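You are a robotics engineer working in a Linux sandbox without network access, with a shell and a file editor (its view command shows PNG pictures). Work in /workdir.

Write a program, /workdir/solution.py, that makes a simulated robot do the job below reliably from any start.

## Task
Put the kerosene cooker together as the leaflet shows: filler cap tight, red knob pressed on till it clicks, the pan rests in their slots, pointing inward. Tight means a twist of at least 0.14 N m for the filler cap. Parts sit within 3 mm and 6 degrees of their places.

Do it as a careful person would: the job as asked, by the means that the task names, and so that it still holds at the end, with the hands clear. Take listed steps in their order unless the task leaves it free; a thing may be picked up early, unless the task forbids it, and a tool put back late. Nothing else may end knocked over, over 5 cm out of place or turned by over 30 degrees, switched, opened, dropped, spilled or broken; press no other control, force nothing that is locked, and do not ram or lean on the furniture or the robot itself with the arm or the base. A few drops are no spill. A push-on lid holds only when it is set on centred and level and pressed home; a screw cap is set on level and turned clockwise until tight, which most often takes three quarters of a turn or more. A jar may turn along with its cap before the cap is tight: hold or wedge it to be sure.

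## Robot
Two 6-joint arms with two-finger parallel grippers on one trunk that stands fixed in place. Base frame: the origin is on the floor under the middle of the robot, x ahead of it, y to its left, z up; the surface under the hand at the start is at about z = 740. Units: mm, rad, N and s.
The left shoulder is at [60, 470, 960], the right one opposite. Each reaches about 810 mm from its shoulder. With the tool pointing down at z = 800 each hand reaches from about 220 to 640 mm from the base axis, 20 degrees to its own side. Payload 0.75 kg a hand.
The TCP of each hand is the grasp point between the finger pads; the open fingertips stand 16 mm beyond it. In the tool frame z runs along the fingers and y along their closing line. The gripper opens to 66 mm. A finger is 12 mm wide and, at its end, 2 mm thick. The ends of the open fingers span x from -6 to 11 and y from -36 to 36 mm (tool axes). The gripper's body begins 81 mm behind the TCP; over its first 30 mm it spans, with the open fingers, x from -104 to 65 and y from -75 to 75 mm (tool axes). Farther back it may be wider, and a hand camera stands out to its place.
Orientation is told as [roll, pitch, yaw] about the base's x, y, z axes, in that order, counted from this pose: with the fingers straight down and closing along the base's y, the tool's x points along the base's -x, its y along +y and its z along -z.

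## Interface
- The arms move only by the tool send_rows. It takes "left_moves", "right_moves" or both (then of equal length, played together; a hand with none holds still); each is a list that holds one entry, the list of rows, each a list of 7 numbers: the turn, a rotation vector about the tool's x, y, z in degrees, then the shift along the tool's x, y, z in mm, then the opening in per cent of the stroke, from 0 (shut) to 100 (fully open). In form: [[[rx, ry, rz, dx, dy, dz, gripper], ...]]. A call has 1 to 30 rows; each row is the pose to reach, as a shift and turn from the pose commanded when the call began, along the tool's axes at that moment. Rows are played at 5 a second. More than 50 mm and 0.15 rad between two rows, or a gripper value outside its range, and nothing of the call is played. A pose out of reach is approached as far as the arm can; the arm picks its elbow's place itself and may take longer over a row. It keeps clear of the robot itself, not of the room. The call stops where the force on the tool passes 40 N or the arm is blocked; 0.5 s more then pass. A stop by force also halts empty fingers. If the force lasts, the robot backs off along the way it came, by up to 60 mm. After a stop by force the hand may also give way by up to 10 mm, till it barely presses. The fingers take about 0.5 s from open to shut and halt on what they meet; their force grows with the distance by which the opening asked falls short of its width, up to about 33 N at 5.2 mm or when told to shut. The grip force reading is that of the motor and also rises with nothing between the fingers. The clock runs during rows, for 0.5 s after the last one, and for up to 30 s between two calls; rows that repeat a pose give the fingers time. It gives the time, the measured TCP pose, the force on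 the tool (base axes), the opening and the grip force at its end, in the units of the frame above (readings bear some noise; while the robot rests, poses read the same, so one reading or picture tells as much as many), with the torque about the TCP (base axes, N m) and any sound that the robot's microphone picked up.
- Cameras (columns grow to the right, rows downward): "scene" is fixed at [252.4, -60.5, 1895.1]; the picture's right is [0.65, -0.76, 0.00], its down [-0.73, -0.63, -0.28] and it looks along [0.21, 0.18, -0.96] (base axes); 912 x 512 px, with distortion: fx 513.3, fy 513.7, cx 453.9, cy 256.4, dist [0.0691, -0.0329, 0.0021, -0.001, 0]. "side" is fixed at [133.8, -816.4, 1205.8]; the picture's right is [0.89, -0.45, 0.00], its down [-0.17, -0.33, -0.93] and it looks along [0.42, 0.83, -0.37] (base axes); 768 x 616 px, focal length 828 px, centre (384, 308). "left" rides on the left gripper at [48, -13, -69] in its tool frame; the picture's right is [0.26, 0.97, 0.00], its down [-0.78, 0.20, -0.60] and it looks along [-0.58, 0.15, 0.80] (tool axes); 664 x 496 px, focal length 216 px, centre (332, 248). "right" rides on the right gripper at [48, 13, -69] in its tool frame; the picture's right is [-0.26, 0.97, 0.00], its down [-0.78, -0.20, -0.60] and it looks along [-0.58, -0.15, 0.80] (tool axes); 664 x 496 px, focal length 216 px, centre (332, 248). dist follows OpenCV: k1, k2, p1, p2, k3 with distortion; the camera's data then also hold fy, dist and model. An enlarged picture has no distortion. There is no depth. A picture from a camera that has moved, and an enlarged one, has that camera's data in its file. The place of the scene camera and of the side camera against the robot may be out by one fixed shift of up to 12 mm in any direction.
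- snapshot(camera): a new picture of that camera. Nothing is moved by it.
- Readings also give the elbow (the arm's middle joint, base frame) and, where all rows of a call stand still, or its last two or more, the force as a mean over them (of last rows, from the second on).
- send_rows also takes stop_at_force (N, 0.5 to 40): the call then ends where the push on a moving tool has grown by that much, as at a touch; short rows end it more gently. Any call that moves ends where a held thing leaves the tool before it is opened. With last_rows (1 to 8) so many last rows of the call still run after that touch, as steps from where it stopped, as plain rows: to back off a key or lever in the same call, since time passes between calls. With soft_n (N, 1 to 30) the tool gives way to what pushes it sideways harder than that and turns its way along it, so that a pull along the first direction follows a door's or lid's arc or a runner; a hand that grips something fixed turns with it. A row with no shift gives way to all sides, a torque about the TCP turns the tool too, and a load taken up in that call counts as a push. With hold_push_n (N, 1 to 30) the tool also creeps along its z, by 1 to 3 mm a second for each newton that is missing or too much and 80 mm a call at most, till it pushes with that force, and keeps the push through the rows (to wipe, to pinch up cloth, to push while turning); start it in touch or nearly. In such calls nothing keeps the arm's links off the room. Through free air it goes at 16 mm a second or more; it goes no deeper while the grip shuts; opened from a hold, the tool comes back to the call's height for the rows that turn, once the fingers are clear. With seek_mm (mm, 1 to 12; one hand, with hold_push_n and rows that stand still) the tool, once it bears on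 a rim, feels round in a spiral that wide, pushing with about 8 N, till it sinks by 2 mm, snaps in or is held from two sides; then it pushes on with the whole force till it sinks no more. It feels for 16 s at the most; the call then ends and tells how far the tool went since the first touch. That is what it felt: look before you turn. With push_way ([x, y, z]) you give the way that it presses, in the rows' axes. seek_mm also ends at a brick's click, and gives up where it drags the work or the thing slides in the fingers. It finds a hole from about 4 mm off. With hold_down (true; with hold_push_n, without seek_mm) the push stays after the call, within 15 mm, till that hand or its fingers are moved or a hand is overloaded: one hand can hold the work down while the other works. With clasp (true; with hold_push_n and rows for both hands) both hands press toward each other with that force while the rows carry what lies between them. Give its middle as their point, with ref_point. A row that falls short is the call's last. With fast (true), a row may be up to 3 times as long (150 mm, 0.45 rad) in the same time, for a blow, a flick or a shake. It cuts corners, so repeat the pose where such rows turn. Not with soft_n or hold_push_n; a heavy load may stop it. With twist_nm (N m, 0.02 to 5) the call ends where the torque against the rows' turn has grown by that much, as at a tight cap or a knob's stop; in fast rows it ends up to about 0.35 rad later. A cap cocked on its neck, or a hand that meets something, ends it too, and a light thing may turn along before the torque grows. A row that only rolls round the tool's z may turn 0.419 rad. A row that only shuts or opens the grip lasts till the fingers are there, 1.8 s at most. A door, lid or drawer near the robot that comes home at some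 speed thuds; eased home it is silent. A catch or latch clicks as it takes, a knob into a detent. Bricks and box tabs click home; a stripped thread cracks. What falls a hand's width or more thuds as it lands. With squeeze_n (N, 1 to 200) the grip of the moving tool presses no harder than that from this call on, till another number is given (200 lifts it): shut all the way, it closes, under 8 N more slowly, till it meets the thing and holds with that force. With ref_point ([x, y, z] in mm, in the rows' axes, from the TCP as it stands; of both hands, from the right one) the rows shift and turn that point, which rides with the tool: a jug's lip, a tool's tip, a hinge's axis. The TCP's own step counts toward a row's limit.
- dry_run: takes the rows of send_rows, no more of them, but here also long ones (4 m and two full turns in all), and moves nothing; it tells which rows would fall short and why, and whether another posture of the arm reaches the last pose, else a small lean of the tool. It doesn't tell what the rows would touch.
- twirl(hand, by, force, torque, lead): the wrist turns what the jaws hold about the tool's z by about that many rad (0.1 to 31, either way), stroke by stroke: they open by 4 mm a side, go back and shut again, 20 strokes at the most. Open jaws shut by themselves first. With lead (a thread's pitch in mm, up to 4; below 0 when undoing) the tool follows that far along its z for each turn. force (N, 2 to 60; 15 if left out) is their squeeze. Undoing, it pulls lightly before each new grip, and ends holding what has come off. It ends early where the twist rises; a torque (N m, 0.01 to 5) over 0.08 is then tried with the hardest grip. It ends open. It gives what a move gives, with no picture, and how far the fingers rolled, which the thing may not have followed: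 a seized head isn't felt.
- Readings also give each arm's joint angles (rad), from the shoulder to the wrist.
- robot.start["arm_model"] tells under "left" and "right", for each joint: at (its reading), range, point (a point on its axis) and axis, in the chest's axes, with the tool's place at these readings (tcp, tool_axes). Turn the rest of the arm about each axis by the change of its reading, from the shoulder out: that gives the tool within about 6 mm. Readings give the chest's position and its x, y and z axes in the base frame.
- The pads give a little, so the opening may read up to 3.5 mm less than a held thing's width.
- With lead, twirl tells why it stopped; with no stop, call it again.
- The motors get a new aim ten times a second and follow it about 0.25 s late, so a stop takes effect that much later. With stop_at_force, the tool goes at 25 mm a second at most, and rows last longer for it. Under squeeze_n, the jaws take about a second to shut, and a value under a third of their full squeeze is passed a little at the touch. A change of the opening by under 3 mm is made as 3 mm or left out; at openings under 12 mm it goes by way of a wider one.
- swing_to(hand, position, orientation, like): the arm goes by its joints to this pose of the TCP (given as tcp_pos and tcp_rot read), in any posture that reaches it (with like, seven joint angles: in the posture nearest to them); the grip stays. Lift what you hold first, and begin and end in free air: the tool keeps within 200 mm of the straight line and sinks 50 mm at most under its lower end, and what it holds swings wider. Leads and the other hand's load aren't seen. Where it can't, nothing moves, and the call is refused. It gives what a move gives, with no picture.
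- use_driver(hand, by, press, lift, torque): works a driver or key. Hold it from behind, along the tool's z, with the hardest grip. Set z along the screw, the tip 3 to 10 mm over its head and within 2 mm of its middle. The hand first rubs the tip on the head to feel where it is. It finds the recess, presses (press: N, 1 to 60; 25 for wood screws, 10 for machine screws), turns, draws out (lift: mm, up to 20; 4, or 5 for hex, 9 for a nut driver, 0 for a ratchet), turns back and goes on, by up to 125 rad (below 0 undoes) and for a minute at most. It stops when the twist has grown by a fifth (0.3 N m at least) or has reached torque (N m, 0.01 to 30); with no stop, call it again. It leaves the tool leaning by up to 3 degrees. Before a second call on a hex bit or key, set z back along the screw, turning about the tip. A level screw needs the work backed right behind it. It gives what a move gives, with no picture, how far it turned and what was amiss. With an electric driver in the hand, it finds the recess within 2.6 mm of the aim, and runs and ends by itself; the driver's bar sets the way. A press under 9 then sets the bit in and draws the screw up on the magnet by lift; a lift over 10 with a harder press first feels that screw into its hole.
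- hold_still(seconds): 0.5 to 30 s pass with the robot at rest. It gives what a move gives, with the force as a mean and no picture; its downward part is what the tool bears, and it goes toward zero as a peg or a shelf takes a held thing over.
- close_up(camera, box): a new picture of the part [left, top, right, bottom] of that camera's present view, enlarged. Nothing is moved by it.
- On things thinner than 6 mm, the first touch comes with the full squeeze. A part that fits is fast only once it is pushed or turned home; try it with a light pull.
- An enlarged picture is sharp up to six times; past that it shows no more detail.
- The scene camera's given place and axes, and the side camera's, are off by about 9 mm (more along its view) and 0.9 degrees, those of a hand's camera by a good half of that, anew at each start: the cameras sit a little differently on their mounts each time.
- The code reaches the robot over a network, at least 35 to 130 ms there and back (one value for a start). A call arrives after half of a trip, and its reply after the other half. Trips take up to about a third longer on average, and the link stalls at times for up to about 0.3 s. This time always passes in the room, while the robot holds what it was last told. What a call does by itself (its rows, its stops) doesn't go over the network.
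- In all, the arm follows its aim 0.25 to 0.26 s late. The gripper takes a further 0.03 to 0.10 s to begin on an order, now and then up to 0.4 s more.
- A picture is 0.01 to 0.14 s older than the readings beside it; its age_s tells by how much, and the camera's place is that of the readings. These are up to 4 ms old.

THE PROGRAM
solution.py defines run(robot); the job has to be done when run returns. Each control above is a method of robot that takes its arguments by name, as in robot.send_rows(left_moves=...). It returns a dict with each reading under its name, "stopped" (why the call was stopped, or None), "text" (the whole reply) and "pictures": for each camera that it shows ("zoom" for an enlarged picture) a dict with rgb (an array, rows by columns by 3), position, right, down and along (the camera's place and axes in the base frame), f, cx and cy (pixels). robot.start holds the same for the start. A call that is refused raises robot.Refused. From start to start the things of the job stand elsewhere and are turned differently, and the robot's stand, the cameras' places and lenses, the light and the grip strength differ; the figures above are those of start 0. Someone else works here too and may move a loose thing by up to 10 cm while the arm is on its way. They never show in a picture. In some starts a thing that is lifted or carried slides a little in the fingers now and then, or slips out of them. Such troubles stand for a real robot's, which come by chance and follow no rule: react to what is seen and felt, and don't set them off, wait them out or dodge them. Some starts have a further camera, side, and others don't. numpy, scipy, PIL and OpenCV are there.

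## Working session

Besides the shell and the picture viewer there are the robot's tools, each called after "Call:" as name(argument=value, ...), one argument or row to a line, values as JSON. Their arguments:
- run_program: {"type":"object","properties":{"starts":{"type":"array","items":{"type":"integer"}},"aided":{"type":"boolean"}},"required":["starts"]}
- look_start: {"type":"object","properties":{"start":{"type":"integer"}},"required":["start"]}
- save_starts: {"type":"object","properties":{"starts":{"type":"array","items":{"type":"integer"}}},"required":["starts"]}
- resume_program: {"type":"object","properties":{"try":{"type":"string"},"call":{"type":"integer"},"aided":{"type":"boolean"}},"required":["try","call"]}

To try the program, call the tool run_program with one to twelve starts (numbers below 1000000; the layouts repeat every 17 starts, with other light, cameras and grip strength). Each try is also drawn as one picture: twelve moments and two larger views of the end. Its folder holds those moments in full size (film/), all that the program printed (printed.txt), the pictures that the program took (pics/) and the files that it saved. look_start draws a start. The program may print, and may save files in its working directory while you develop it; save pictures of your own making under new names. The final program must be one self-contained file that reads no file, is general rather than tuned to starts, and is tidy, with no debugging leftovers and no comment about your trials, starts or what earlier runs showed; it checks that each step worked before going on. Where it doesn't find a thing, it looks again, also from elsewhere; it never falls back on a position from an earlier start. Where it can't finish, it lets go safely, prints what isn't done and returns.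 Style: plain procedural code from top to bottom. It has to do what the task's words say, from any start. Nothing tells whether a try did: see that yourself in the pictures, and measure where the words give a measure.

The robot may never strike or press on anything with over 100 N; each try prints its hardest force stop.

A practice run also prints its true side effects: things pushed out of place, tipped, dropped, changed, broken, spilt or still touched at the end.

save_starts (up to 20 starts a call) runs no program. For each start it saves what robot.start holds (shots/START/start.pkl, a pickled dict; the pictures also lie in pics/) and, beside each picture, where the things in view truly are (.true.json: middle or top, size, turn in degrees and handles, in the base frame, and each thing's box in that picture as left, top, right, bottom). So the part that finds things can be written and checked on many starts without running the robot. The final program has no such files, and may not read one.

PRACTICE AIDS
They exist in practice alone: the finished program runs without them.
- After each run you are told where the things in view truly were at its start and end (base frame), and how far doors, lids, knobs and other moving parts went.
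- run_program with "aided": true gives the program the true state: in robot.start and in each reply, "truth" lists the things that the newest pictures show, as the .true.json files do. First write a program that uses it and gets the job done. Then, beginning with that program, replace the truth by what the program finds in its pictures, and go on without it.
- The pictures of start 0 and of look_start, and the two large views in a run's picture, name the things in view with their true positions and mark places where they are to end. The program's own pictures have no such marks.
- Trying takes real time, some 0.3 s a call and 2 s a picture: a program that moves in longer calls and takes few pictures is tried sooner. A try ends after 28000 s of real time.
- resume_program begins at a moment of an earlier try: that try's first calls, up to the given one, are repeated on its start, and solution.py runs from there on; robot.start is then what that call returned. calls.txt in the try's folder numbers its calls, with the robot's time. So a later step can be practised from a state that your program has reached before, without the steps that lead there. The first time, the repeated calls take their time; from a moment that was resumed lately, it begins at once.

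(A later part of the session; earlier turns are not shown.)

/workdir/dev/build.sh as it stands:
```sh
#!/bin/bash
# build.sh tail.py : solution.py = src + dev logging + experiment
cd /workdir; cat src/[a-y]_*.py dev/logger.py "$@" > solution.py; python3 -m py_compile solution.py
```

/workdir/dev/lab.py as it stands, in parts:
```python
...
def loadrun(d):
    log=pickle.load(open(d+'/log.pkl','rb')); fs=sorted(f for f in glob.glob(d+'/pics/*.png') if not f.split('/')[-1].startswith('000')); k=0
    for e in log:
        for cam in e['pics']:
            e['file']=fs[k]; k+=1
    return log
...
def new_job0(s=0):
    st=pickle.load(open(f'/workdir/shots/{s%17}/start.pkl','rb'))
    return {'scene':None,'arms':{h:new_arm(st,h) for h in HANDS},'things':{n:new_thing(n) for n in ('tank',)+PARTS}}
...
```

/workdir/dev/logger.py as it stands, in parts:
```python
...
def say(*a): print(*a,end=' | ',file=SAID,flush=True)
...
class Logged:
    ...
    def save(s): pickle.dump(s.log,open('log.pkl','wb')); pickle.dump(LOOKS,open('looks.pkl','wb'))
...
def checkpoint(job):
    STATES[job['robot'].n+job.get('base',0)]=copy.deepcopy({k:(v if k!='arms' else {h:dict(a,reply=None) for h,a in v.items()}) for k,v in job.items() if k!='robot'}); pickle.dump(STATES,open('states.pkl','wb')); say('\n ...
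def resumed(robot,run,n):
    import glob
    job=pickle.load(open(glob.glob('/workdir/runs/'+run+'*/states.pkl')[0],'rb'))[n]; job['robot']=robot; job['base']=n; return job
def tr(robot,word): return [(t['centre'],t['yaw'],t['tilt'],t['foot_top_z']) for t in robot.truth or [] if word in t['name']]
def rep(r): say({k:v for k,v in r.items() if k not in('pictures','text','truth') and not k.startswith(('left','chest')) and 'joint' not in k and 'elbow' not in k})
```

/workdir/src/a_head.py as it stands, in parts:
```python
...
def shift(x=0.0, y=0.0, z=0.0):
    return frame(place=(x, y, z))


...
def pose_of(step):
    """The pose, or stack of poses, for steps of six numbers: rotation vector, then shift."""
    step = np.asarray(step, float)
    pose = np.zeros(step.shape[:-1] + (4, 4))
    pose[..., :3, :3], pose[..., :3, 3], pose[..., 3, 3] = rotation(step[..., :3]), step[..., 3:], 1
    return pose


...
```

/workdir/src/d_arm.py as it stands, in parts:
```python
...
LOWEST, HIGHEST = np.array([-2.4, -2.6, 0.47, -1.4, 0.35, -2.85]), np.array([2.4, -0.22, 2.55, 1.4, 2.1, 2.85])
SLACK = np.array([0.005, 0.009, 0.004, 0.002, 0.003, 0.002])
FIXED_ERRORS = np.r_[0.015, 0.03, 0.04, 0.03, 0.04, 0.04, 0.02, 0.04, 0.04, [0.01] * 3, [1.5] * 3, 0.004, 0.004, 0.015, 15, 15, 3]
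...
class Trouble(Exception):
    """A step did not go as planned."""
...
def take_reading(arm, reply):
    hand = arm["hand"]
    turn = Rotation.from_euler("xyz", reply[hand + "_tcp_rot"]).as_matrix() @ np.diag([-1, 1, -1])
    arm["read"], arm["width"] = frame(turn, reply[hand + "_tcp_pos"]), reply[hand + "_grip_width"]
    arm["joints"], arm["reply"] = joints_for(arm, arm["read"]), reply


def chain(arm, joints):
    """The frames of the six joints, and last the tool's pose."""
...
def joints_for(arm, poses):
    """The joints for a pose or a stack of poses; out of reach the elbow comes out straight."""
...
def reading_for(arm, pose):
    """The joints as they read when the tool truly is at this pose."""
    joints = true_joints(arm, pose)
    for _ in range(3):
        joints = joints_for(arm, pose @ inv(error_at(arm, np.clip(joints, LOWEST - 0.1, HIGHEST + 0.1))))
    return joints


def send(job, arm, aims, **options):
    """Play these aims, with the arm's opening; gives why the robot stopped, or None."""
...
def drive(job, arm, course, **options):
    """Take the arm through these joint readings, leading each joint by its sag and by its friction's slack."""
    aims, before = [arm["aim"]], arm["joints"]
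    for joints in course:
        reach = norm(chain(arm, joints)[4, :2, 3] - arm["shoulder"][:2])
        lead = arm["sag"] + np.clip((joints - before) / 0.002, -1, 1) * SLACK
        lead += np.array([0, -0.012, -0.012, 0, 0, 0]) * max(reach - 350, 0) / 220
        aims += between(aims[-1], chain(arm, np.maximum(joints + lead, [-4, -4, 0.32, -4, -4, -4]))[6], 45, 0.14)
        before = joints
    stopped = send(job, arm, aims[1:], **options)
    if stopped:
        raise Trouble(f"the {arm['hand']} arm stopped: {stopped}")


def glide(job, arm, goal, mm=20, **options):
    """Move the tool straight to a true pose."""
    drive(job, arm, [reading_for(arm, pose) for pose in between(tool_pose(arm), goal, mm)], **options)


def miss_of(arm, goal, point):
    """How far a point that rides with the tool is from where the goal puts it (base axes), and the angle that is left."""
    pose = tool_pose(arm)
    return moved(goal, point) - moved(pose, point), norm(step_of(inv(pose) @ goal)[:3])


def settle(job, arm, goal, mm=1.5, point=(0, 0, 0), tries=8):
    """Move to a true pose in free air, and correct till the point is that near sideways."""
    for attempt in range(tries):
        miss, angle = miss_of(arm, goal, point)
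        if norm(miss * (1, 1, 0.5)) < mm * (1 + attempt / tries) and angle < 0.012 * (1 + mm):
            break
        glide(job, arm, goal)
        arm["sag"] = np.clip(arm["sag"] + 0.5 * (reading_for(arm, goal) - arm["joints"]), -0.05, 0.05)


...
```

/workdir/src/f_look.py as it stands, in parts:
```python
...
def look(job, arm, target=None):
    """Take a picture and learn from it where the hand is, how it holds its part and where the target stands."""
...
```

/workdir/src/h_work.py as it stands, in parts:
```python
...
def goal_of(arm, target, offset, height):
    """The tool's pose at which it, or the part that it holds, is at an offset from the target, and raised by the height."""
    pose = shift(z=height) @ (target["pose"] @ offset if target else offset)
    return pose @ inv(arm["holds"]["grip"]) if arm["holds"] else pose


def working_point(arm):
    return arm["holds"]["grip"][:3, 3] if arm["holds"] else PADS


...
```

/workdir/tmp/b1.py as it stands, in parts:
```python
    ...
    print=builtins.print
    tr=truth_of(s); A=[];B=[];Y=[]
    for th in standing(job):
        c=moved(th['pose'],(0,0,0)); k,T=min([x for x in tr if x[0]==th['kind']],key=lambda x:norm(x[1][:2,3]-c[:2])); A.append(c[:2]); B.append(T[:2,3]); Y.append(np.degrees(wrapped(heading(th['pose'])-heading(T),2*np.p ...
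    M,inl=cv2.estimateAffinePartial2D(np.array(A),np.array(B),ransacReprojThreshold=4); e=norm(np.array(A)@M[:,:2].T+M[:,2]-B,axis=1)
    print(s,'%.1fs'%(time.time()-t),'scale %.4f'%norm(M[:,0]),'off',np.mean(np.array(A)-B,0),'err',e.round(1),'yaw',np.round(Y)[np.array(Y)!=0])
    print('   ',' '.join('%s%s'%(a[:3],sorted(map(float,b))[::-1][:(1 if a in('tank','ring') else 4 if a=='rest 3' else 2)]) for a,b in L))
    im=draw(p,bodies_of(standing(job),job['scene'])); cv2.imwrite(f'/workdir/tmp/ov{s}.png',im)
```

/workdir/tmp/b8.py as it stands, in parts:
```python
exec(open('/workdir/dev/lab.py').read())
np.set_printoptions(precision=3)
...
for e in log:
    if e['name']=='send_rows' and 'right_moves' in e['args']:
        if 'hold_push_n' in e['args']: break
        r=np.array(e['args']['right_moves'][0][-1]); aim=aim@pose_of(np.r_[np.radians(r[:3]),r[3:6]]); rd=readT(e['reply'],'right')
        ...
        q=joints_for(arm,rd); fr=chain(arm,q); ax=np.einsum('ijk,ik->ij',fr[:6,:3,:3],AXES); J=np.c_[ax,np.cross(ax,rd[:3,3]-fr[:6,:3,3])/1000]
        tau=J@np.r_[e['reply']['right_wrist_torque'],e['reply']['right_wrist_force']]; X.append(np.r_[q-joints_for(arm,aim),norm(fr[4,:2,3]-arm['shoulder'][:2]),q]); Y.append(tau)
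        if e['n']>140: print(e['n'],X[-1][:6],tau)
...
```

View /workdir/tmp/m.png

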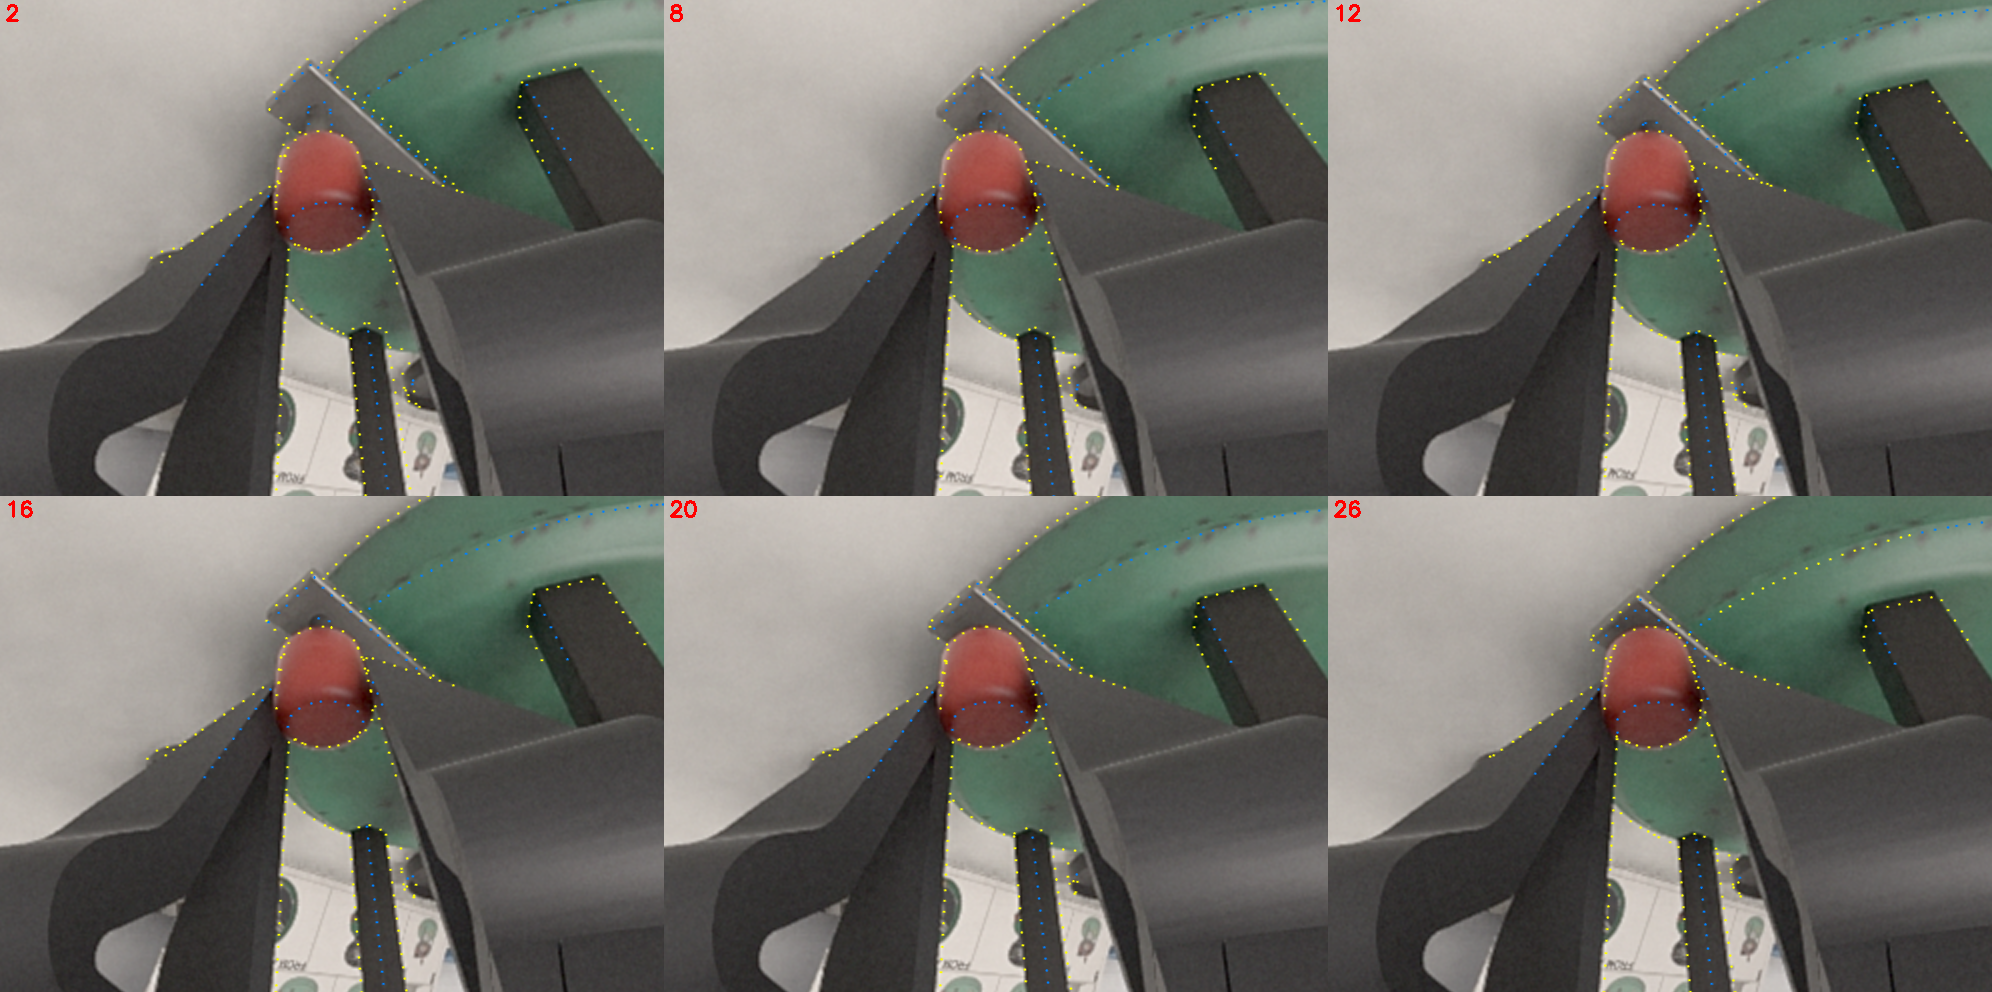

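```bash
cd /workdir && ls runs && cat > tmp/lag.py <<'EOF'
exec(open('/workdir/dev/lab.py').read())
import matplotlib; matplotlib.use('Agg'); import matplotlib.pyplot as plt
rows=[]
for d in sorted(glob.glob('runs/01[3-7]*')):
    if not os.path.exists(d+'/log.pkl'): continue
    s=int(d.split('start')[1]); log=pickle.load(open(d+'/log.pkl','rb'))
    if log[0]['name']!='send_rows' or 'left_moves' not in log[0]['args']: print('skip',d); continue
    job=new_job0(s)
    for e in log:
        if e['name']!='send_rows': continue
        h='left' if 'left_moves' in e['args'] else 'right'; arm=job['arms'][h]; R=np.array(e['args'][h+'_moves'][0])
        aims=[arm['aim']]+[arm['aim']@pose_of(np.r_[np.radians(r[:3]),r[3:6]]) for r in R]
        q0=arm['joints']; take_reading(arm,e['reply'])
        if e['reply']['stopped'] or 'hold_push_n' in e['args']: break
        arm['aim']=aims[-1]; c=joints_for(arm,aims[-1]); cs=joints_for(arm,np.array(aims)); 
        fr=chain(arm,arm['joints']); 
        rows.append(np.r_[int(d[5:8]),e['n'],h=='right',arm['joints'],c-arm['joints'],arm['joints']-q0,cs[-1]-cs[-2],norm(fr[4,:2,3]-arm['shoulder'][:2]),norm(fr[6,:2,3]-arm['shoulder'][:2]),len(R)])
rows=np.array(rows); print(rows.shape); np.save('tmp/lag.npy',rows)
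fig,ax=plt.subplots(2,6,figsize=(24,10))
for j in range(6):
    mv=rows[:,15+j]; last=rows[:,21+j]
    for sg,c in((1,'r'),(-1,'b')):
        k=(mv*sg>.0015)&(last*sg>0); ax[0,j].scatter(rows[k,27],rows[k,9+j]*1000,c=c,s=12)
    k=abs(mv)<.0005; ax[0,j].scatter(rows[k,27],rows[k,9+j]*1000,c='gray',s=5); ax[0,j].grid()
    k=(abs(mv)<.04)&(rows[:,27]>450); ax[1,j].scatter(mv[k]*1000,rows[k,9+j]*1000,c=rows[k,27],s=12); ax[1,j].grid()
plt.tight_layout(); plt.savefig('tmp/m.png',dpi=75)
EOF
python3 tmp/lag.py
```

```text
002_start0
003_start0
004_start0
005_start0
005_start11
005_start2
005_start6
005_start9
006_start2
007_start2
008_start10
009_start10
010_start10
011_start0
011_start1
011_start10
011_start11
011_start2
011_start3
011_start4
011_start5
011_start6
011_start7
011_start8
011_start9
012_start15
013_start15
014_start15
015_start15
016_start15
017_start15
018_start15Traceback (most recent call last):
  File "/workdir/tmp/lag.py", line 2, in <module>
    import matplotlib; matplotlib.use('Agg'); import matplotlib.pyplot as plt
    ^^^^^^^^^^^^^^^^^
ModuleNotFoundError: No module named 'matplotlib'
```

```bash
cd /workdir && cat >> dev/lab.py <<'EOF'
def scatter(sets,title='',size=(330,400)):
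    W,H=size; im=np.full((H,W,3),255,np.uint8); X=np.concatenate([s[0] for s in sets]); Y=np.concatenate([s[1] for s in sets])
    if not len(X): return im
    x0,x1,y0,y1=X.min(),X.max()+1e-6,Y.min(),Y.max()+1e-6
    P=lambda x,y:(int(35+(x-x0)/(x1-x0)*(W-45)),int(H-20-(y-y0)/(y1-y0)*(H-40)))
    def ticks(a,b):
        st=10**np.floor(np.log10((b-a)/2.5)); st*=(1 if (b-a)/st<8 else 2 if (b-a)/st<14 else 5); return np.arange(np.ceil(a/st)*st,b,st)
    for t in ticks(x0,x1): cv2.line(im,P(t,y0),P(t,y1),(220,220,220)); cv2.putText(im,'%g'%round(t,4),(P(t,y0)[0]-10,H-5),0,.35,(0,0,0))
    for t in ticks(y0,y1): cv2.line(im,P(x0,t),P(x1,t),(220,220,220)); cv2.putText(im,'%g'%round(t,4),(2,P(x0,t)[1]+3),0,.35,(0,0,0))
    for xs,ys,c in sets:
        for x,y in zip(xs,ys): cv2.circle(im,P(x,y),2,c,-1)
    cv2.putText(im,title,(40,14),0,.5,(0,0,0)); return im
EOF
python3 - <<'EOF'
s=open('/workdir/tmp/lag.py').read()
s=s.replace("import matplotlib; matplotlib.use('Agg'); import matplotlib.pyplot as plt\n","")
s=s[:s.index('fig,ax')]+'''
A=[];B=[]
for j in range(6):
    mv=rows[:,15+j]; last=rows[:,21+j]; S=[]
    k=abs(mv)<.0005; S.append((rows[k,27],rows[k,9+j]*1000,(170,170,170)))
    for sg,c in((1,(0,0,255)),(-1,(255,0,0))):
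        k=(mv*sg>.0015)&(last*sg>0); S.append((rows[k,27],rows[k,9+j]*1000,c))
    A.append(scatter(S,'joint %d lead vs reach'%j))
    k=(abs(mv)<.04)&(rows[:,27]>450); B.append(scatter([(mv[k]*1000,rows[k,9+j]*1000,(0,0,0))],'lead vs move'))
cv2.imwrite('tmp/m.png',np.vstack([np.hstack(A),np.hstack(B)]))
'''
open('/workdir/tmp/lag.py','w').write(s)
EOF
python3 tmp/lag.py
```

```text
skip runs/014_start15
skip runs/015_start15
(111, 30)
```

View /workdir/tmp/m.png

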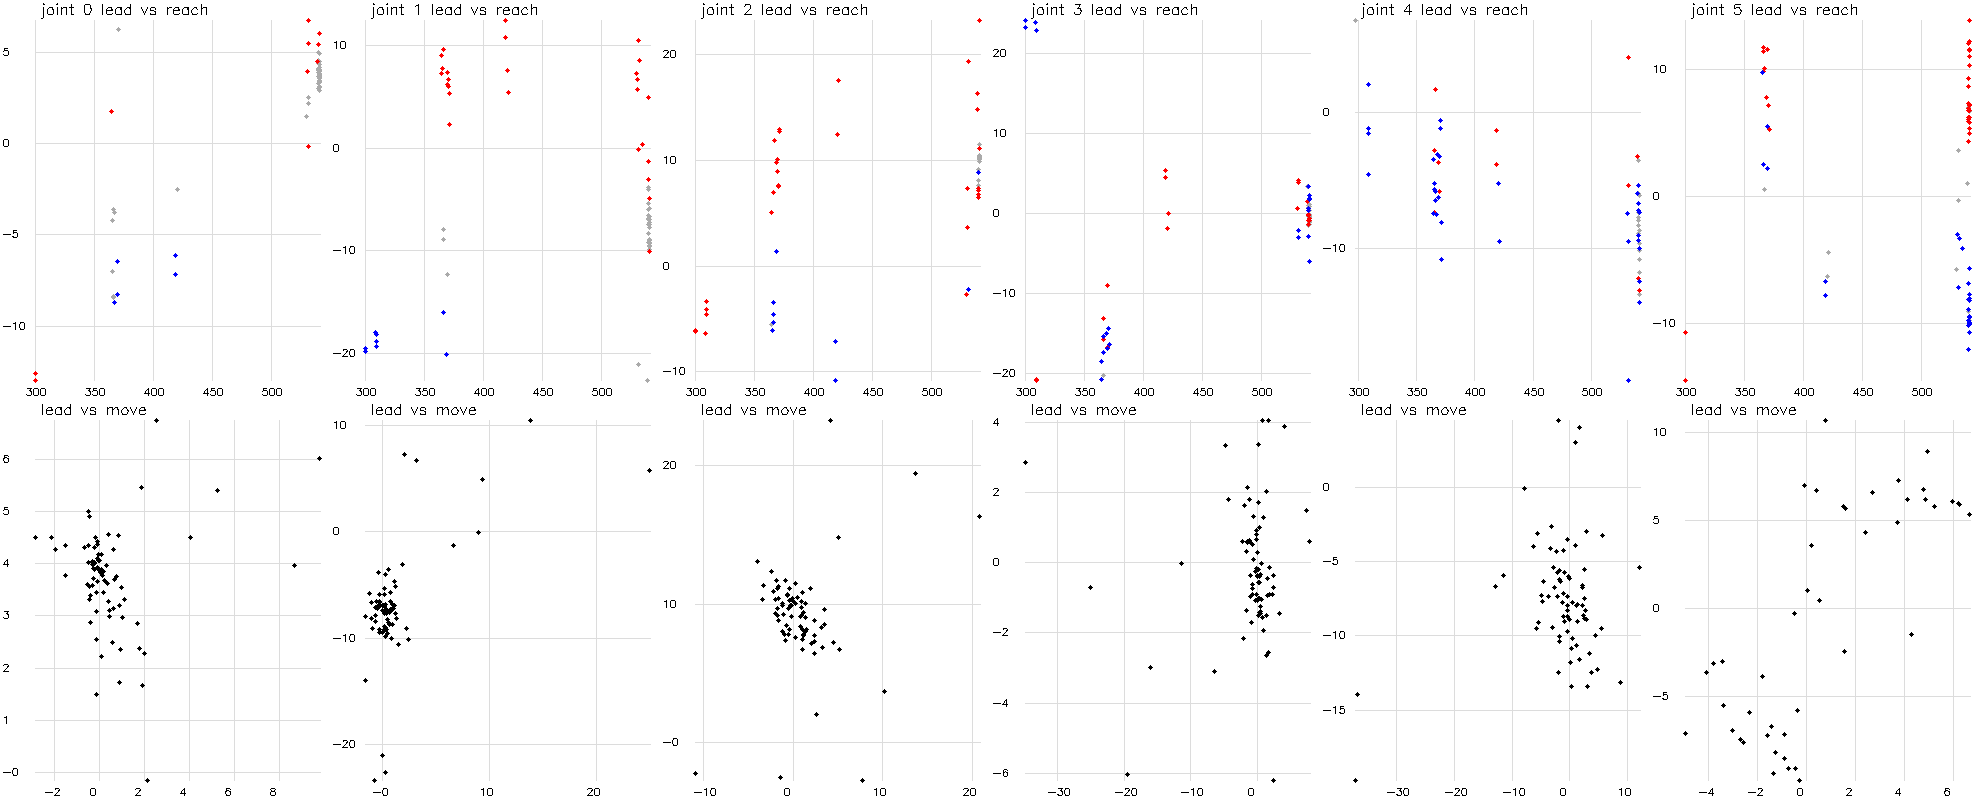

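```bash
cd /workdir && python3 - <<'EOF'
s=open('src/d_arm.py').read()
s=s.replace("SLACK = np.array([0.005, 0.009, 0.004, 0.002, 0.003, 0.002])","SLACK = np.array([0.005, 0.011, 0.006, 0.002, 0.002, 0.005])")
s=s.replace("""        lead = arm["sag"] + np.clip((joints - before) / 0.002, -1, 1) * SLACK
        lead += np.array([0, -0.012, -0.012, 0, 0, 0]) * max(reach - 350, 0) / 220
""","""        way = np.clip((joints - before) / 0.001, -1, 1)
        lead = arm["sag"] + way * SLACK + np.array([0, 0.003 * way[1] - 0.012, -0.006, 0, 0, 0]) * max(reach - 350, 0) / 220
""")
s=s.replace("""        raise Trouble(f"the {arm['hand']} arm stopped: {stopped}")
""","""        raise Trouble(f"the {arm['hand']} arm stopped: {stopped}")
    arm["sag"] = np.clip(arm["sag"] + 0.6 * (before - arm["joints"]), -0.06, 0.06)
""")
s=s.replace("""        arm["sag"] = np.clip(arm["sag"] + 0.5 * (reading_for(arm, goal) - arm["joints"]), -0.05, 0.05)
""","""

def creep(job, arm, goal, point, mm):
    \"\"\"Sink to a true pose in short steps that keep the point within so many mm of its line; ends early where it is held up.\"\"\"
    heights, sag = [], arm["sag"]
    while len(heights) < 8 or heights[-8] - heights[-1] > 1.5:
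        miss, _ = miss_of(arm, goal, point)
        heights.append(-miss[2])
        say("c", miss, arm["reply"][arm["hand"] + "_wrist_force"][2])  # DEBUG
        if heights[-1] < 0.7:
            return
        step = 2.0 if norm(miss[:2]) < mm else 0.9
        drive(job, arm, [reading_for(arm, shift(z=heights[-1] - step) @ goal)])
    arm["sag"] = sag
""")
open('src/d_arm.py','w').write(s)
EOF
cat > dev/x7.py <<'EOF'
def run(robot):
    robot=Logged(robot); job=resumed(robot,'017',145)
    try:
        arm=job['arms']['right']; tank=job['things']['tank']; seat=job['seat']
        for k in range(3):
            glide(job,arm,goal_of(arm,tank,seat,50)); glide(job,arm,goal_of(arm,tank,seat,34)); say('\nCREEP')
            creep(job,arm,goal_of(arm,tank,seat,17),working_point(arm),0.8)
        look(job,arm,tank); say('\nCREEP')
        creep(job,arm,goal_of(arm,tank,seat,0),working_point(arm),0.8)
        look(job,arm,tank); say('\n   SEEN',miss_of(arm,goal_of(arm,tank,seat,0),working_point(arm))[0],tr(robot,'knob')); checkpoint(job)
        for f in (6,9,12,15,18,22):
            send(job,arm,[arm['aim']]*12,hold_push_n=f,push_way=(-arm['aim'][2,:3]).tolist()); look(job,arm,tank); say('\nPUSH',f,miss_of(arm,goal_of(arm,tank,seat,0),working_point(arm)),tr(robot,'knob')); rep(arm['reply'])
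    except Exception: traceback.print_exc()
    robot.save()
EOF
dev/build.sh dev/x7.py
```

```text
(no output)
```

Call:
resume_program(
  try="017_start15",
  call=145,
  aided=true,
)

```text
start 15: the program ran to its end; ended at 340 s after 78 calls; force stops 0; side effects: stove tank is still touched; stove knob is still touched; picture: runs/019_start15/film.png
truly, at the start (base frame, mm): kerosene cooker tank middle [423.0, -32.0, 829.0], turned -88.0 degrees; narrow flame sleeve middle [410.0, -480.0, 777.0], turned -166.0 degrees; flame spreader middle [281.0, -307.0, 752.0], turned -54.0 degrees; wide flame sleeve middle [599.0, -83.0, 775.0], turned -5.0 degrees; heat drum middle [497.0, -309.0, 780.0], turned -62.0 degrees; cooker top ring middle [541.0, 239.0, 749.0], turned -105.0 degrees; pan rest middle [379.0, 190.0, 757.0], turned -148.0 degrees; pan rest middle [261.0, 96.0, 757.0], turned 114.0 degrees; pan rest middle [311.0, 346.0, 757.0], turned 15.0 degrees; filler cap middle [366.0, -289.0, 749.0], turned -179.0 degrees; wick lever knob middle [577.0, -159.0, 751.0], turned -5.0 degrees
truly, at the end (base frame, mm): kerosene cooker tank middle [424.0, -30.0, 828.0], turned -88.0 degrees; narrow flame sleeve middle [410.0, -480.0, 777.0], turned -166.0 degrees; flame spreader middle [281.0, -307.0, 752.0], turned -54.0 degrees; wide flame sleeve middle [599.0, -83.0, 775.0], turned -5.0 degrees; heat drum middle [497.0, -309.0, 780.0], turned -62.0 degrees; cooker top ring middle [541.0, 239.0, 749.0], turned -105.0 degrees; pan rest middle [379.0, 190.0, 757.0], turned -148.0 degrees; pan rest middle [261.0, 96.0, 757.0], turned 114.0 degrees; pan rest middle [311.0, 346.0, 757.0], turned 15.0 degrees; filler cap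 middle [335.0, -19.0, 821.0], turned -113.0 degrees; wick lever knob middle [429.0, -150.0, 813.0], turned 37.0 degrees
```

```bash
cd /workdir && grep -E "^CREEP|SEEN|SOUND|STOP|PUSH|CHECK" runs/019_start15/said.txt | sed -e 's/| look.*//' | cut -c1-900
```

```text
CREEP | c [ -0.5   1.  -18.3] 2.9 | c [  0.9   0.8 -16.1] 0.6 | c [ -0.1  -0.1 -14.8] 3.6 | c [ -1.8   0.3 -13.3] 3.0 | c [ -0.7  -0.8 -13. ] -1.2 | c [ -0.4   0.8 -12.3] 0.8 | c [  0.6   0.2 -10.4] 1.9 | c [-0.1  0.  -8.5] 3.2 | c [ 0.3  0.2 -6.2] 3.3 | c [-0.8 -0.1 -5. ] 3.4 | c [-0.3 -0.5 -4.2] 1.4 | c [ 0.6 -0.4 -2.9] 2.3 | c [-1.  -0.3 -2.3] 3.2 | c [ 1.   0.4 -1. ] 1.9 | c [-0.4 -0.4  0.6] 1.9 | 
CREEP | c [  0.2   0.7 -20.1] 3.6 | c [  1.8   0.7 -15.9] 0.9 | c [  0.1  -0.4 -14. ] 0.5 | c [ -1.1  -0.6 -12.6] -2.4 | c [ -0.   -0.8 -12.9] 1.8 | c [  1.2   0.2 -10.9] 1.5 | c [ 0.4 -0.  -8.6] 2.0 | c [-1.7  0.1 -8.1] 3.2 | c [-0.5  0.1 -6.5] -1.8 | c [-0.5 -0.7 -5.6] 2.7 | c [ 0.6  0.6 -3.6] 0.8 | c [-1.  -0.  -3.8] -0.4 | c [-0.3 -0.7 -3.1] -3.1 | c [1.4 0.8 0.1] 1.8 | 
CREEP | c [ -1.4  -1.3 -18.1] 3.1 | c [ -1.3  -0.9 -16.8] -3.0 | c [  0.1   0.2 -16. ] -1.6 | c [  0.7   1.1 -13.2] 1.8 | c [ -0.8   0.4 -12. ] 2.5 | c [ -1.    0.3 -10.9] 2.2 | c [ 2.6 -0.3 -9.1] 0.2 | c [-0.1  0.  -8.9] 3.4 | c [-0.2 -1.3 -7.6] 3.0 | c [ 0.8  0.2 -6. ] 0.4 | c [-1.5  0.8 -4.9] 3.3 | c [ 0.4 -0.6 -4.1] 3.2 | c [-0.1  0.7 -2.5] 1.4 | c [-0.2  1.1 -0.7] 2.5 | c [-0.3 -0.9 -0.4] 3.5 | 
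CREEP | c [ -0.5  -0.9 -17.4] 3.5 | c [ -1.1   1.  -16.6] -2.7 | c [ -0.4  -0.3 -16.3] 2.4 | c [  0.2  -0.5 -14.1] 2.0 | c [ -0.    0.3 -12.6] 3.0 | c [ 0.8 -0.1 -9.7] 1.6 | c [ 0.   0.3 -7.3] 3.0 | c [ 0.   0.3 -5.6] 3.5 | c [-0.2 -0.5 -3.9] 3.6 | c [-0.1  0.1 -1.7] 4.1 | c [-0.5 -0.1 -1.1] 8.1 | c [-0.3 -0.4 -1.1] 5.6 | c [-0.3 -0.2 -1. ] 7.6 | c [-0.5 -0.4 -0.9] 9.7 | c [-0.5 -0.5 -0.8] 10.3 | c [-0.6 -0.5 -0.8] 12.3 | c [-0.8 -0.4 -0.7] 14.0 | 
   SEEN [-0.1 -0.7 -0.6] [([428.0, -150.0, 814.0], 33.0, 2, [803.0, 825.0])] | 
CHECKPOINT 211 | 
PUSH 6 (array([-0.2, -0.9, -0.5]), np.float64(0.007091134362356206)) [([428.0, -150.0, 814.0], 33.0, 2, [803.0, 826.0])] | {'stopped': None, 't': 323.1, 'right_tcp_pos': [431.7, -157.3, 825.6], 'right_tcp_rot': [0.038, -0.255, 1.07], 'right_wrist_force': [-5.8, -5.4, 8.2], 'right_mean force': [-6.39, -5.55, 8.66], 'right_wrist_torque': [0.1, -0.11, 0.01], 'right_grip_width': 20.6, 'right_finger_force': 32.4} | 
PUSH 9 (array([-0.2, -0.9, -0.4]), np.float64(0.006859979655880006)) [([428.0, -150.0, 814.0], 33.0, 2, [803.0, 826.0])] | {'stopped': None, 't': 326.4, 'right_tcp_pos': [432.0, -157.0, 825.5], 'right_tcp_rot': [0.038, -0.255, 1.07], 'right_wrist_force': [-6.2, -6.1, 10.7], 'right_mean force': [-6.27, -5.47, 11.02], 'right_wrist_torque': [0.06, -0.09, -0.03], 'right_grip_width': 20.6, 'right_finger_force': 32.0} | 
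PUSH 12 (array([-0.2, -0.8, -0.3]), np.float64(0.009162133137068679)) [([428.0, -150.0, 814.0], 33.0, 2, [803.0, 825.0])] | {'stopped': None, 't': 329.7, 'right_tcp_pos': [432.2, -157.0, 825.4], 'right_tcp_rot': [0.038, -0.255, 1.07], 'right_wrist_force': [-6.8, -5.8, 14.1], 'right_mean force': [-7.01, -6.2, 13.76], 'right_wrist_torque': [-0.03, 0.03, -0.03], 'right_grip_width': 20.6, 'right_finger_force': 32.5} | SOUND 73 heard snap | 
PUSH 15 (array([-0.7, -1.2,  1.4]), np.float64(0.014883530303222692)) [([428.0, -150.0, 813.0], 33.0, 1, [802.0, 824.0])] | {'stopped': None, 't': 333.1, 'right_tcp_pos': [432.3, -157.3, 824.3], 'right_tcp_rot': [0.038, -0.253, 1.068], 'right_wrist_force': [-7.7, -5.6, 16.9], 'right_mean force': [-7.07, -6.5, 16.42], 'right_wrist_torque': [-0.15, 0.23, 0.01], 'right_grip_width': 20.6, 'right_finger_force': 31.7, 'heard': 'snap'} | 
PUSH 18 (array([-0.6, -1.2,  1.2]), np.float64(0.018966155281437105)) [([428.0, -150.0, 813.0], 34.0, 0, [802.0, 824.0])] | {'stopped': None, 't': 336.4, 'right_tcp_pos': [432.7, -157.3, 824.1], 'right_tcp_rot': [0.039, -0.255, 1.066], 'right_wrist_force': [-6.6, -6.1, 18.1], 'right_mean force': [-6.31, -6.1, 18.92], 'right_wrist_torque': [-0.17, 0.14, -0.01], 'right_grip_width': 20.6, 'right_finger_force': 32.4} | 
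PUSH 22 (array([-2.5, -4.6,  4.7]), np.float64(0.02444664209350329)) [([429.0, -150.0, 813.0], 37.0, 0, [802.0, 824.0])] | {'stopped': None, 't': 339.8, 'right_tcp_pos': [434.0, -155.4, 818.9], 'right_tcp_rot': [0.039, -0.266, 1.068], 'right_wrist_force': [-8.3, -7.9, 24.1], 'right_mean force': [-7.52, -7.19, 22.01], 'right_wrist_torque': [-0.2, 0.36, 0.01], 'right_grip_width': 18.9, 'right_finger_force': 32.1} | 
```

```bash
cd /workdir && cat > tmp/lag2.py <<'EOF'
exec(open('/workdir/dev/lab.py').read())
np.set_printoptions(precision=1,formatter={'float':lambda v:'%6.1f'%v})
job=pickle.load(open('runs/017_start15/states.pkl','rb'))[145]; arm=job['arms']['right']
log=pickle.load(open('runs/019_start15/log.pkl','rb'))
c0=joints_for(arm,arm['aim']); j0=None
for e in log[:52]:
    if e['name']!='send_rows': continue
    R=np.array(e['args']['right_moves'][0]); r=R[-1]
    arm['aim']=arm['aim']@pose_of(np.r_[np.radians(r[:3]),r[3:6]]); q0=arm['joints']; take_reading(arm,e['reply']); c=joints_for(arm,arm['aim'])
    j=np.delete(np.array(e['reply']['right_joint angles']),2); 
    print('%2d'%e['n'],len(R),'dcmd',(c-c0)[:5]*1000,'dq',(arm['joints']-q0)[:5]*1000,'dj',((j-j0)[:5]*1000 if j0 is not None else ''),'lead',(c-arm['joints'])[:5]*1000); c0=c; j0=j
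EOF
python3 tmp/lag2.py
```

```text
 1 2 dcmd [   5.5  -75.3  -37.8  -18.0   87.3] dq [  -0.0  -59.2  -20.5  -11.4   81.7] dj  lead [   2.0  -18.3   -3.4  -24.3   -5.9]
 2 1 dcmd [   2.2   52.5   24.7    7.0  -46.2] dq [   0.3   24.9   12.3   -4.9  -44.0] dj [  -2.0   26.0   12.0   -3.0  -43.0] lead [   3.9    9.3    9.0  -12.4   -8.1]
 3 1 dcmd [  -1.2    2.2  -14.4    3.4    6.6] dq [  -0.2    6.0   -3.1    5.9    7.0] dj [   0.0    5.0    0.0    5.0    3.0] lead [   3.0    5.4   -2.3  -15.0   -8.5]
 4 1 dcmd [   1.3    2.5   14.0    0.1  -12.0] dq [  -0.1    3.6   -0.4    2.4   -7.2] dj [   0.0    4.0    0.0    4.0   -7.0] lead [   4.3    4.3   12.1  -17.4  -13.3]
 5 1 dcmd [   1.1    2.8    3.7   -3.1   -7.6] dq [  -0.4    3.1    1.0   -5.9   -9.2] dj [   0.0    3.0    0.0   -7.0   -9.0] lead [   5.8    3.9   14.8  -14.5  -11.7]
 6 1 dcmd [   2.5  -17.5    2.5    6.9    0.8] dq [   0.4   -0.1    2.1    8.7   -2.1] dj [   0.0    0.0    0.0    8.0    0.0] lead [   7.8  -13.5   15.2  -16.4   -8.8]
 7 1 dcmd [  -1.8    8.8    1.4   -5.9    2.5] dq [  -0.1   -0.8    3.0   -6.5    0.9] dj [   2.0    0.0    4.0   -5.0    0.0] lead [   6.1   -3.9   13.7  -15.8   -7.2]
 8 1 dcmd [   1.1   10.9   -6.5    6.2   -5.6] dq [   0.5    4.4   -0.7    4.9    0.7] dj [   0.0    4.0    0.0    4.0   -1.0] lead [   6.6    2.6    7.9  -14.5  -13.4]
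 9 1 dcmd [  -2.2    3.8   10.0   -2.0   -9.4] dq [   0.1    3.3    2.4   -0.5   -9.1] dj [   0.0    3.0    2.0    0.0   -7.0] lead [   4.4    3.1   15.5  -16.0  -13.7]
10 1 dcmd [  -0.2    3.1    2.5    3.4   -5.9] dq [   0.3    5.0   -0.8   -0.5    0.1] dj [   0.0    4.0    1.0    0.0   -2.0] lead [   3.8    1.1   18.8  -12.1  -19.8]
11 1 dcmd [  -1.7    2.6    4.4    1.9   -9.8] dq [  -0.3   -0.5    7.5    1.2  -17.3] dj [   0.0    0.0    6.0    1.0  -16.0] lead [   2.3    4.2   15.7  -11.4  -12.2]
12 1 dcmd [   1.5    1.5  -12.9    0.9    6.7] dq [  -0.2    2.0   -0.2    4.6    0.1] dj [   0.0    1.0    0.0    4.0    0.0] lead [   4.0    3.7    3.0  -15.1   -5.6]
13 1 dcmd [   1.1    3.6    9.3   -5.0   -5.2] dq [   0.5    1.7    1.2    1.2    0.8] dj [   0.0    4.0    0.0    2.0    2.0] lead [   4.6    5.6   11.1  -21.3  -11.6]
14 1 dcmd [  -2.9    3.4   -0.1   -1.5   -5.1] dq [  -0.3    1.8   -0.0   -4.5   -7.3] dj [   0.0    0.0    1.0   -6.0   -7.0] lead [   2.0    7.2   11.0  -18.3   -9.4]
15 1 dcmd [   1.4    0.6   -2.8    4.7    7.0] dq [  -0.1    1.5    0.9    3.0    6.9] dj [   0.0    2.0    0.0    4.0    7.0] lead [   3.4    6.3    7.2  -16.6   -9.3]
16 1 dcmd [   0.3    2.4    1.7   -4.4   -9.1] dq [   0.3    5.1   -1.6   -1.0   -7.7] dj [   0.0    5.0    0.0    0.0  -11.0] lead [   3.5    3.6   10.5  -20.1  -10.7]
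17 2 dcmd [  -2.0  -80.4  -39.8  -13.2   92.6] dq [   1.1  -56.2  -28.3  -16.3   88.5] dj [   0.0  -56.0  -29.0  -16.0   89.0] lead [   0.4  -20.6   -1.0  -16.9   -6.6]
18 1 dcmd [  -4.6   49.5   27.6   11.9  -46.8] dq [  -1.4   15.1   19.0    6.4  -43.6] dj [   0.0   16.0   19.0    5.0  -41.0] lead [  -2.9   13.8    7.7  -11.4   -9.8]
19 1 dcmd [   4.6    3.9  -16.3    1.2    7.6] dq [  -0.3    8.9   -0.7    6.9    2.8] dj [   0.0    9.0    0.0    6.0    1.0] lead [   2.1    8.8   -7.9  -17.1   -4.9]
20 1 dcmd [   1.9    4.4   -0.2   -5.5  -11.4] dq [   0.6   10.0  -10.0   -3.3    1.7] dj [   0.0    8.0  -11.0   -2.0    2.0] lead [   3.4    3.2    1.9  -19.3  -18.0]
21 1 dcmd [  -3.1  -22.0   19.7    5.2  -13.3] dq [  -0.0   -2.6   12.3   -0.0  -24.5] dj [   0.0   -1.0   13.0    0.0  -23.0] lead [   0.3  -16.2    9.3  -14.1   -6.9]
22 1 dcmd [  -0.0   24.9  -12.7    0.8    8.0] dq [   0.2   -0.2   -1.1    4.1    5.5] dj [   0.0    0.0    0.0    3.0    4.0] lead [   0.0    8.8   -2.4  -17.4   -4.4]
23 1 dcmd [  -1.4    1.0    2.5   -5.8    1.5] dq [  -0.5    3.1    0.8    0.4    4.3] dj [   0.0    3.0    0.0    0.0    5.0] lead [  -0.8    6.6   -0.7  -23.6   -7.2]
24 1 dcmd [   2.7    2.6    8.3   -1.2  -10.6] dq [   0.3    5.4   -0.5   -2.0   -6.3] dj [   0.0    5.0    0.0    0.0   -7.0] lead [   1.5    3.8    8.1  -22.8  -11.4]
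25 1 dcmd [  -1.4    3.7    5.9    4.9   -9.5] dq [  -0.4    2.0   -0.8   -6.4   -7.4] dj [   0.0    2.0    0.0   -7.0   -9.0] lead [   0.5    5.6   14.8  -11.4  -13.5]
26 1 dcmd [   1.9  -21.0    2.5    4.4    0.3] dq [   0.2    0.4    5.9    5.5   -5.6] dj [   0.0    0.0    5.0    6.0   -5.0] lead [   2.2  -15.8   11.3  -12.6   -7.6]
27 1 dcmd [  -0.9   24.3    1.7    2.1   -4.5] dq [   0.2    0.6    3.5    4.5   -8.3] dj [   0.0    0.0    3.0    5.0   -7.0] lead [   1.2    7.9    9.5  -15.0   -3.9]
28 1 dcmd [  -1.1    1.5  -13.6   -5.1    8.1] dq [  -0.1    6.5   -6.5   -4.4   14.5] dj [   0.0    7.0   -7.0   -5.0   16.0] lead [   0.2    2.8    2.4  -15.7  -10.3]
29 1 dcmd [   0.5  -14.2   16.2    6.4  -14.2] dq [  -1.2    0.4    0.1    2.0   -7.9] dj [   0.0    2.0   -1.0    0.0   -9.0] lead [   1.9  -11.8   18.4  -11.3  -16.6]
30 1 dcmd [   6.1   -9.8    3.2    0.8   -2.9] dq [   0.3   -2.1    7.9    7.4  -10.9] dj [  -2.0   -4.0   10.0    8.0  -12.0] lead [   7.7  -19.4   13.7  -17.9   -8.5]
31 1 dcmd [  -0.9   28.3  -11.2   -6.8    2.9] dq [   0.6    5.0    1.4   -4.2    4.1] dj [   2.0    7.0    0.0   -3.0    7.0] lead [   6.2    3.9    1.0  -20.6   -9.8]
32 2 dcmd [  -4.3  -77.5  -35.8  -13.4   83.5] dq [  -0.2  -53.3  -38.9  -18.2   89.4] dj [   0.0  -56.0  -37.0  -19.0   85.0] lead [   2.2  -20.3    4.1  -15.9  -15.7]
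33 1 dcmd [   1.5   49.9   32.0   12.6  -51.5] dq [  -0.5   27.6   13.8   13.4  -47.9] dj [   0.0   30.0   13.0   14.0  -47.0] lead [   4.1    2.1   22.3  -16.6  -19.2]
34 1 dcmd [   2.7  -26.2    4.1   -5.9   -0.8] dq [   0.3    0.4    4.8   -1.6   -6.5] dj [   0.0    0.0    5.0   -4.0   -5.0] lead [   6.5  -24.5   21.6  -21.0  -13.6]
35 1 dcmd [  -1.0    4.7    2.8   -0.4    3.2] dq [   0.6   -1.2    3.7   -2.5    2.2] dj [   0.0   -2.0    3.0    0.0    2.0] lead [   5.0  -18.6   20.7  -18.9  -12.5]
36 1 dcmd [  -2.8   23.7    1.9    5.6   -9.5] dq [  -0.3    3.9    3.4   -0.3   -3.2] dj [   0.0    6.0    4.0    0.0   -4.0] lead [   2.5    1.1   19.2  -13.0  -18.9]
37 1 dcmd [   1.8    2.7   -3.6    2.2   -6.3] dq [  -0.3    3.4    0.1    0.3   -9.5] dj [   0.0    1.0    0.0    0.0   -8.0] lead [   4.6    0.4   15.6  -11.1  -15.6]
38 1 dcmd [   1.8    1.5    5.8    2.2   -2.0] dq [   0.6   -0.5    6.2   -0.9  -11.2] dj [   0.0    0.0    5.0    0.0  -11.0] lead [   5.9    2.4   15.1   -7.9   -6.4]
39 1 dcmd [  -3.0    2.9  -13.8    3.0    7.1] dq [   0.6    4.7   -3.5   12.9   15.3] dj [   0.0    4.0   -2.0   12.0   14.0] lead [   2.3    0.7    4.8  -17.8  -14.6]
40 1 dcmd [  -3.3    2.4   13.6   -8.2  -13.6] dq [  -0.4    1.1    0.2   -9.3  -10.7] dj [   0.0    2.0    0.0   -8.0  -10.0] lead [  -0.6    1.9   18.2  -16.7  -17.5]
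41 1 dcmd [   1.9    2.8    2.0    5.7   -4.8] dq [  -0.4    1.5    4.4   10.6  -11.5] dj [   0.0    1.0    4.0    8.0  -11.0] lead [   1.7    3.3   15.9  -21.6  -10.8]
42 1 dcmd [   2.2    1.3  -12.9   -8.8    7.0] dq [   0.0    3.2   -1.7   -6.4    8.4] dj [   0.0    4.0    0.0   -5.0    5.0] lead [   3.9    1.4    4.7  -24.1  -12.2]
43 1 dcmd [   0.1    3.9   14.5    0.9  -12.8] dq [  -0.2    2.6    0.7   -9.5  -10.3] dj [   0.0    1.0    0.0   -9.0   -8.0] lead [   4.3    2.8   18.5  -13.7  -14.7]
44 1 dcmd [   1.4   -0.1    1.2    8.6    2.3] dq [  -0.2   -0.2    4.0   16.3   -2.5] dj [   0.0    0.0    3.0   16.0   -4.0] lead [   5.8    2.9   15.7  -21.4   -9.9]
45 1 dcmd [   1.3    4.6   -8.5   -7.6   -5.4] dq [   0.6    2.1    1.8  -10.9   -3.6] dj [   0.0    4.0    0.0  -12.0    0.0] lead [   6.6    5.3    5.3  -18.0  -11.8]
46 1 dcmd [  -2.9    4.2   -2.3    7.4   -3.3] dq [   0.2    4.5   -1.6   -2.8    0.5] dj [   0.0    3.0    0.0    0.0   -2.0] lead [   3.5    5.0    4.6   -7.9  -15.6]
47 1 dcmd [  -0.9    1.6   12.3    5.1   -3.8] dq [  -0.1    2.1   -0.8   12.0   -5.0] dj [   0.0    2.0    0.0    9.0   -5.0] lead [   2.7    4.5   17.7  -14.8  -14.3]
49 1 dcmd [   8.1  -23.4    3.5  -12.9   -3.6] dq [   0.3   -0.4    2.4  -14.4   -2.1] dj [   0.0    0.0    2.0  -13.0   -2.0] lead [  10.5  -18.6   18.8  -13.3  -15.9]
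50 1 dcmd [   1.2   20.8    1.8    6.7   -2.8] dq [   0.5   -0.4    3.2    9.8   -5.3] dj [   1.0    0.0    4.0    7.0   -5.0] lead [  11.2    2.6   17.4  -16.4  -13.3]
51 1 dcmd [   0.9    6.2   -2.1   -6.7   -2.5] dq [   1.6    3.8    1.6   -1.4   -4.3] dj [   0.0    4.0    0.0    0.0   -3.0] lead [  10.5    4.9   13.6  -21.7  -11.6]
52 1 dcmd [  -5.7    3.9    1.9   -1.1   -4.1] dq [  -0.2    1.6    3.4   -3.5   -5.9] dj [   0.0    1.0    3.0   -1.0   -7.0] lead [   5.0    7.3   12.2  -19.3   -9.9]
```

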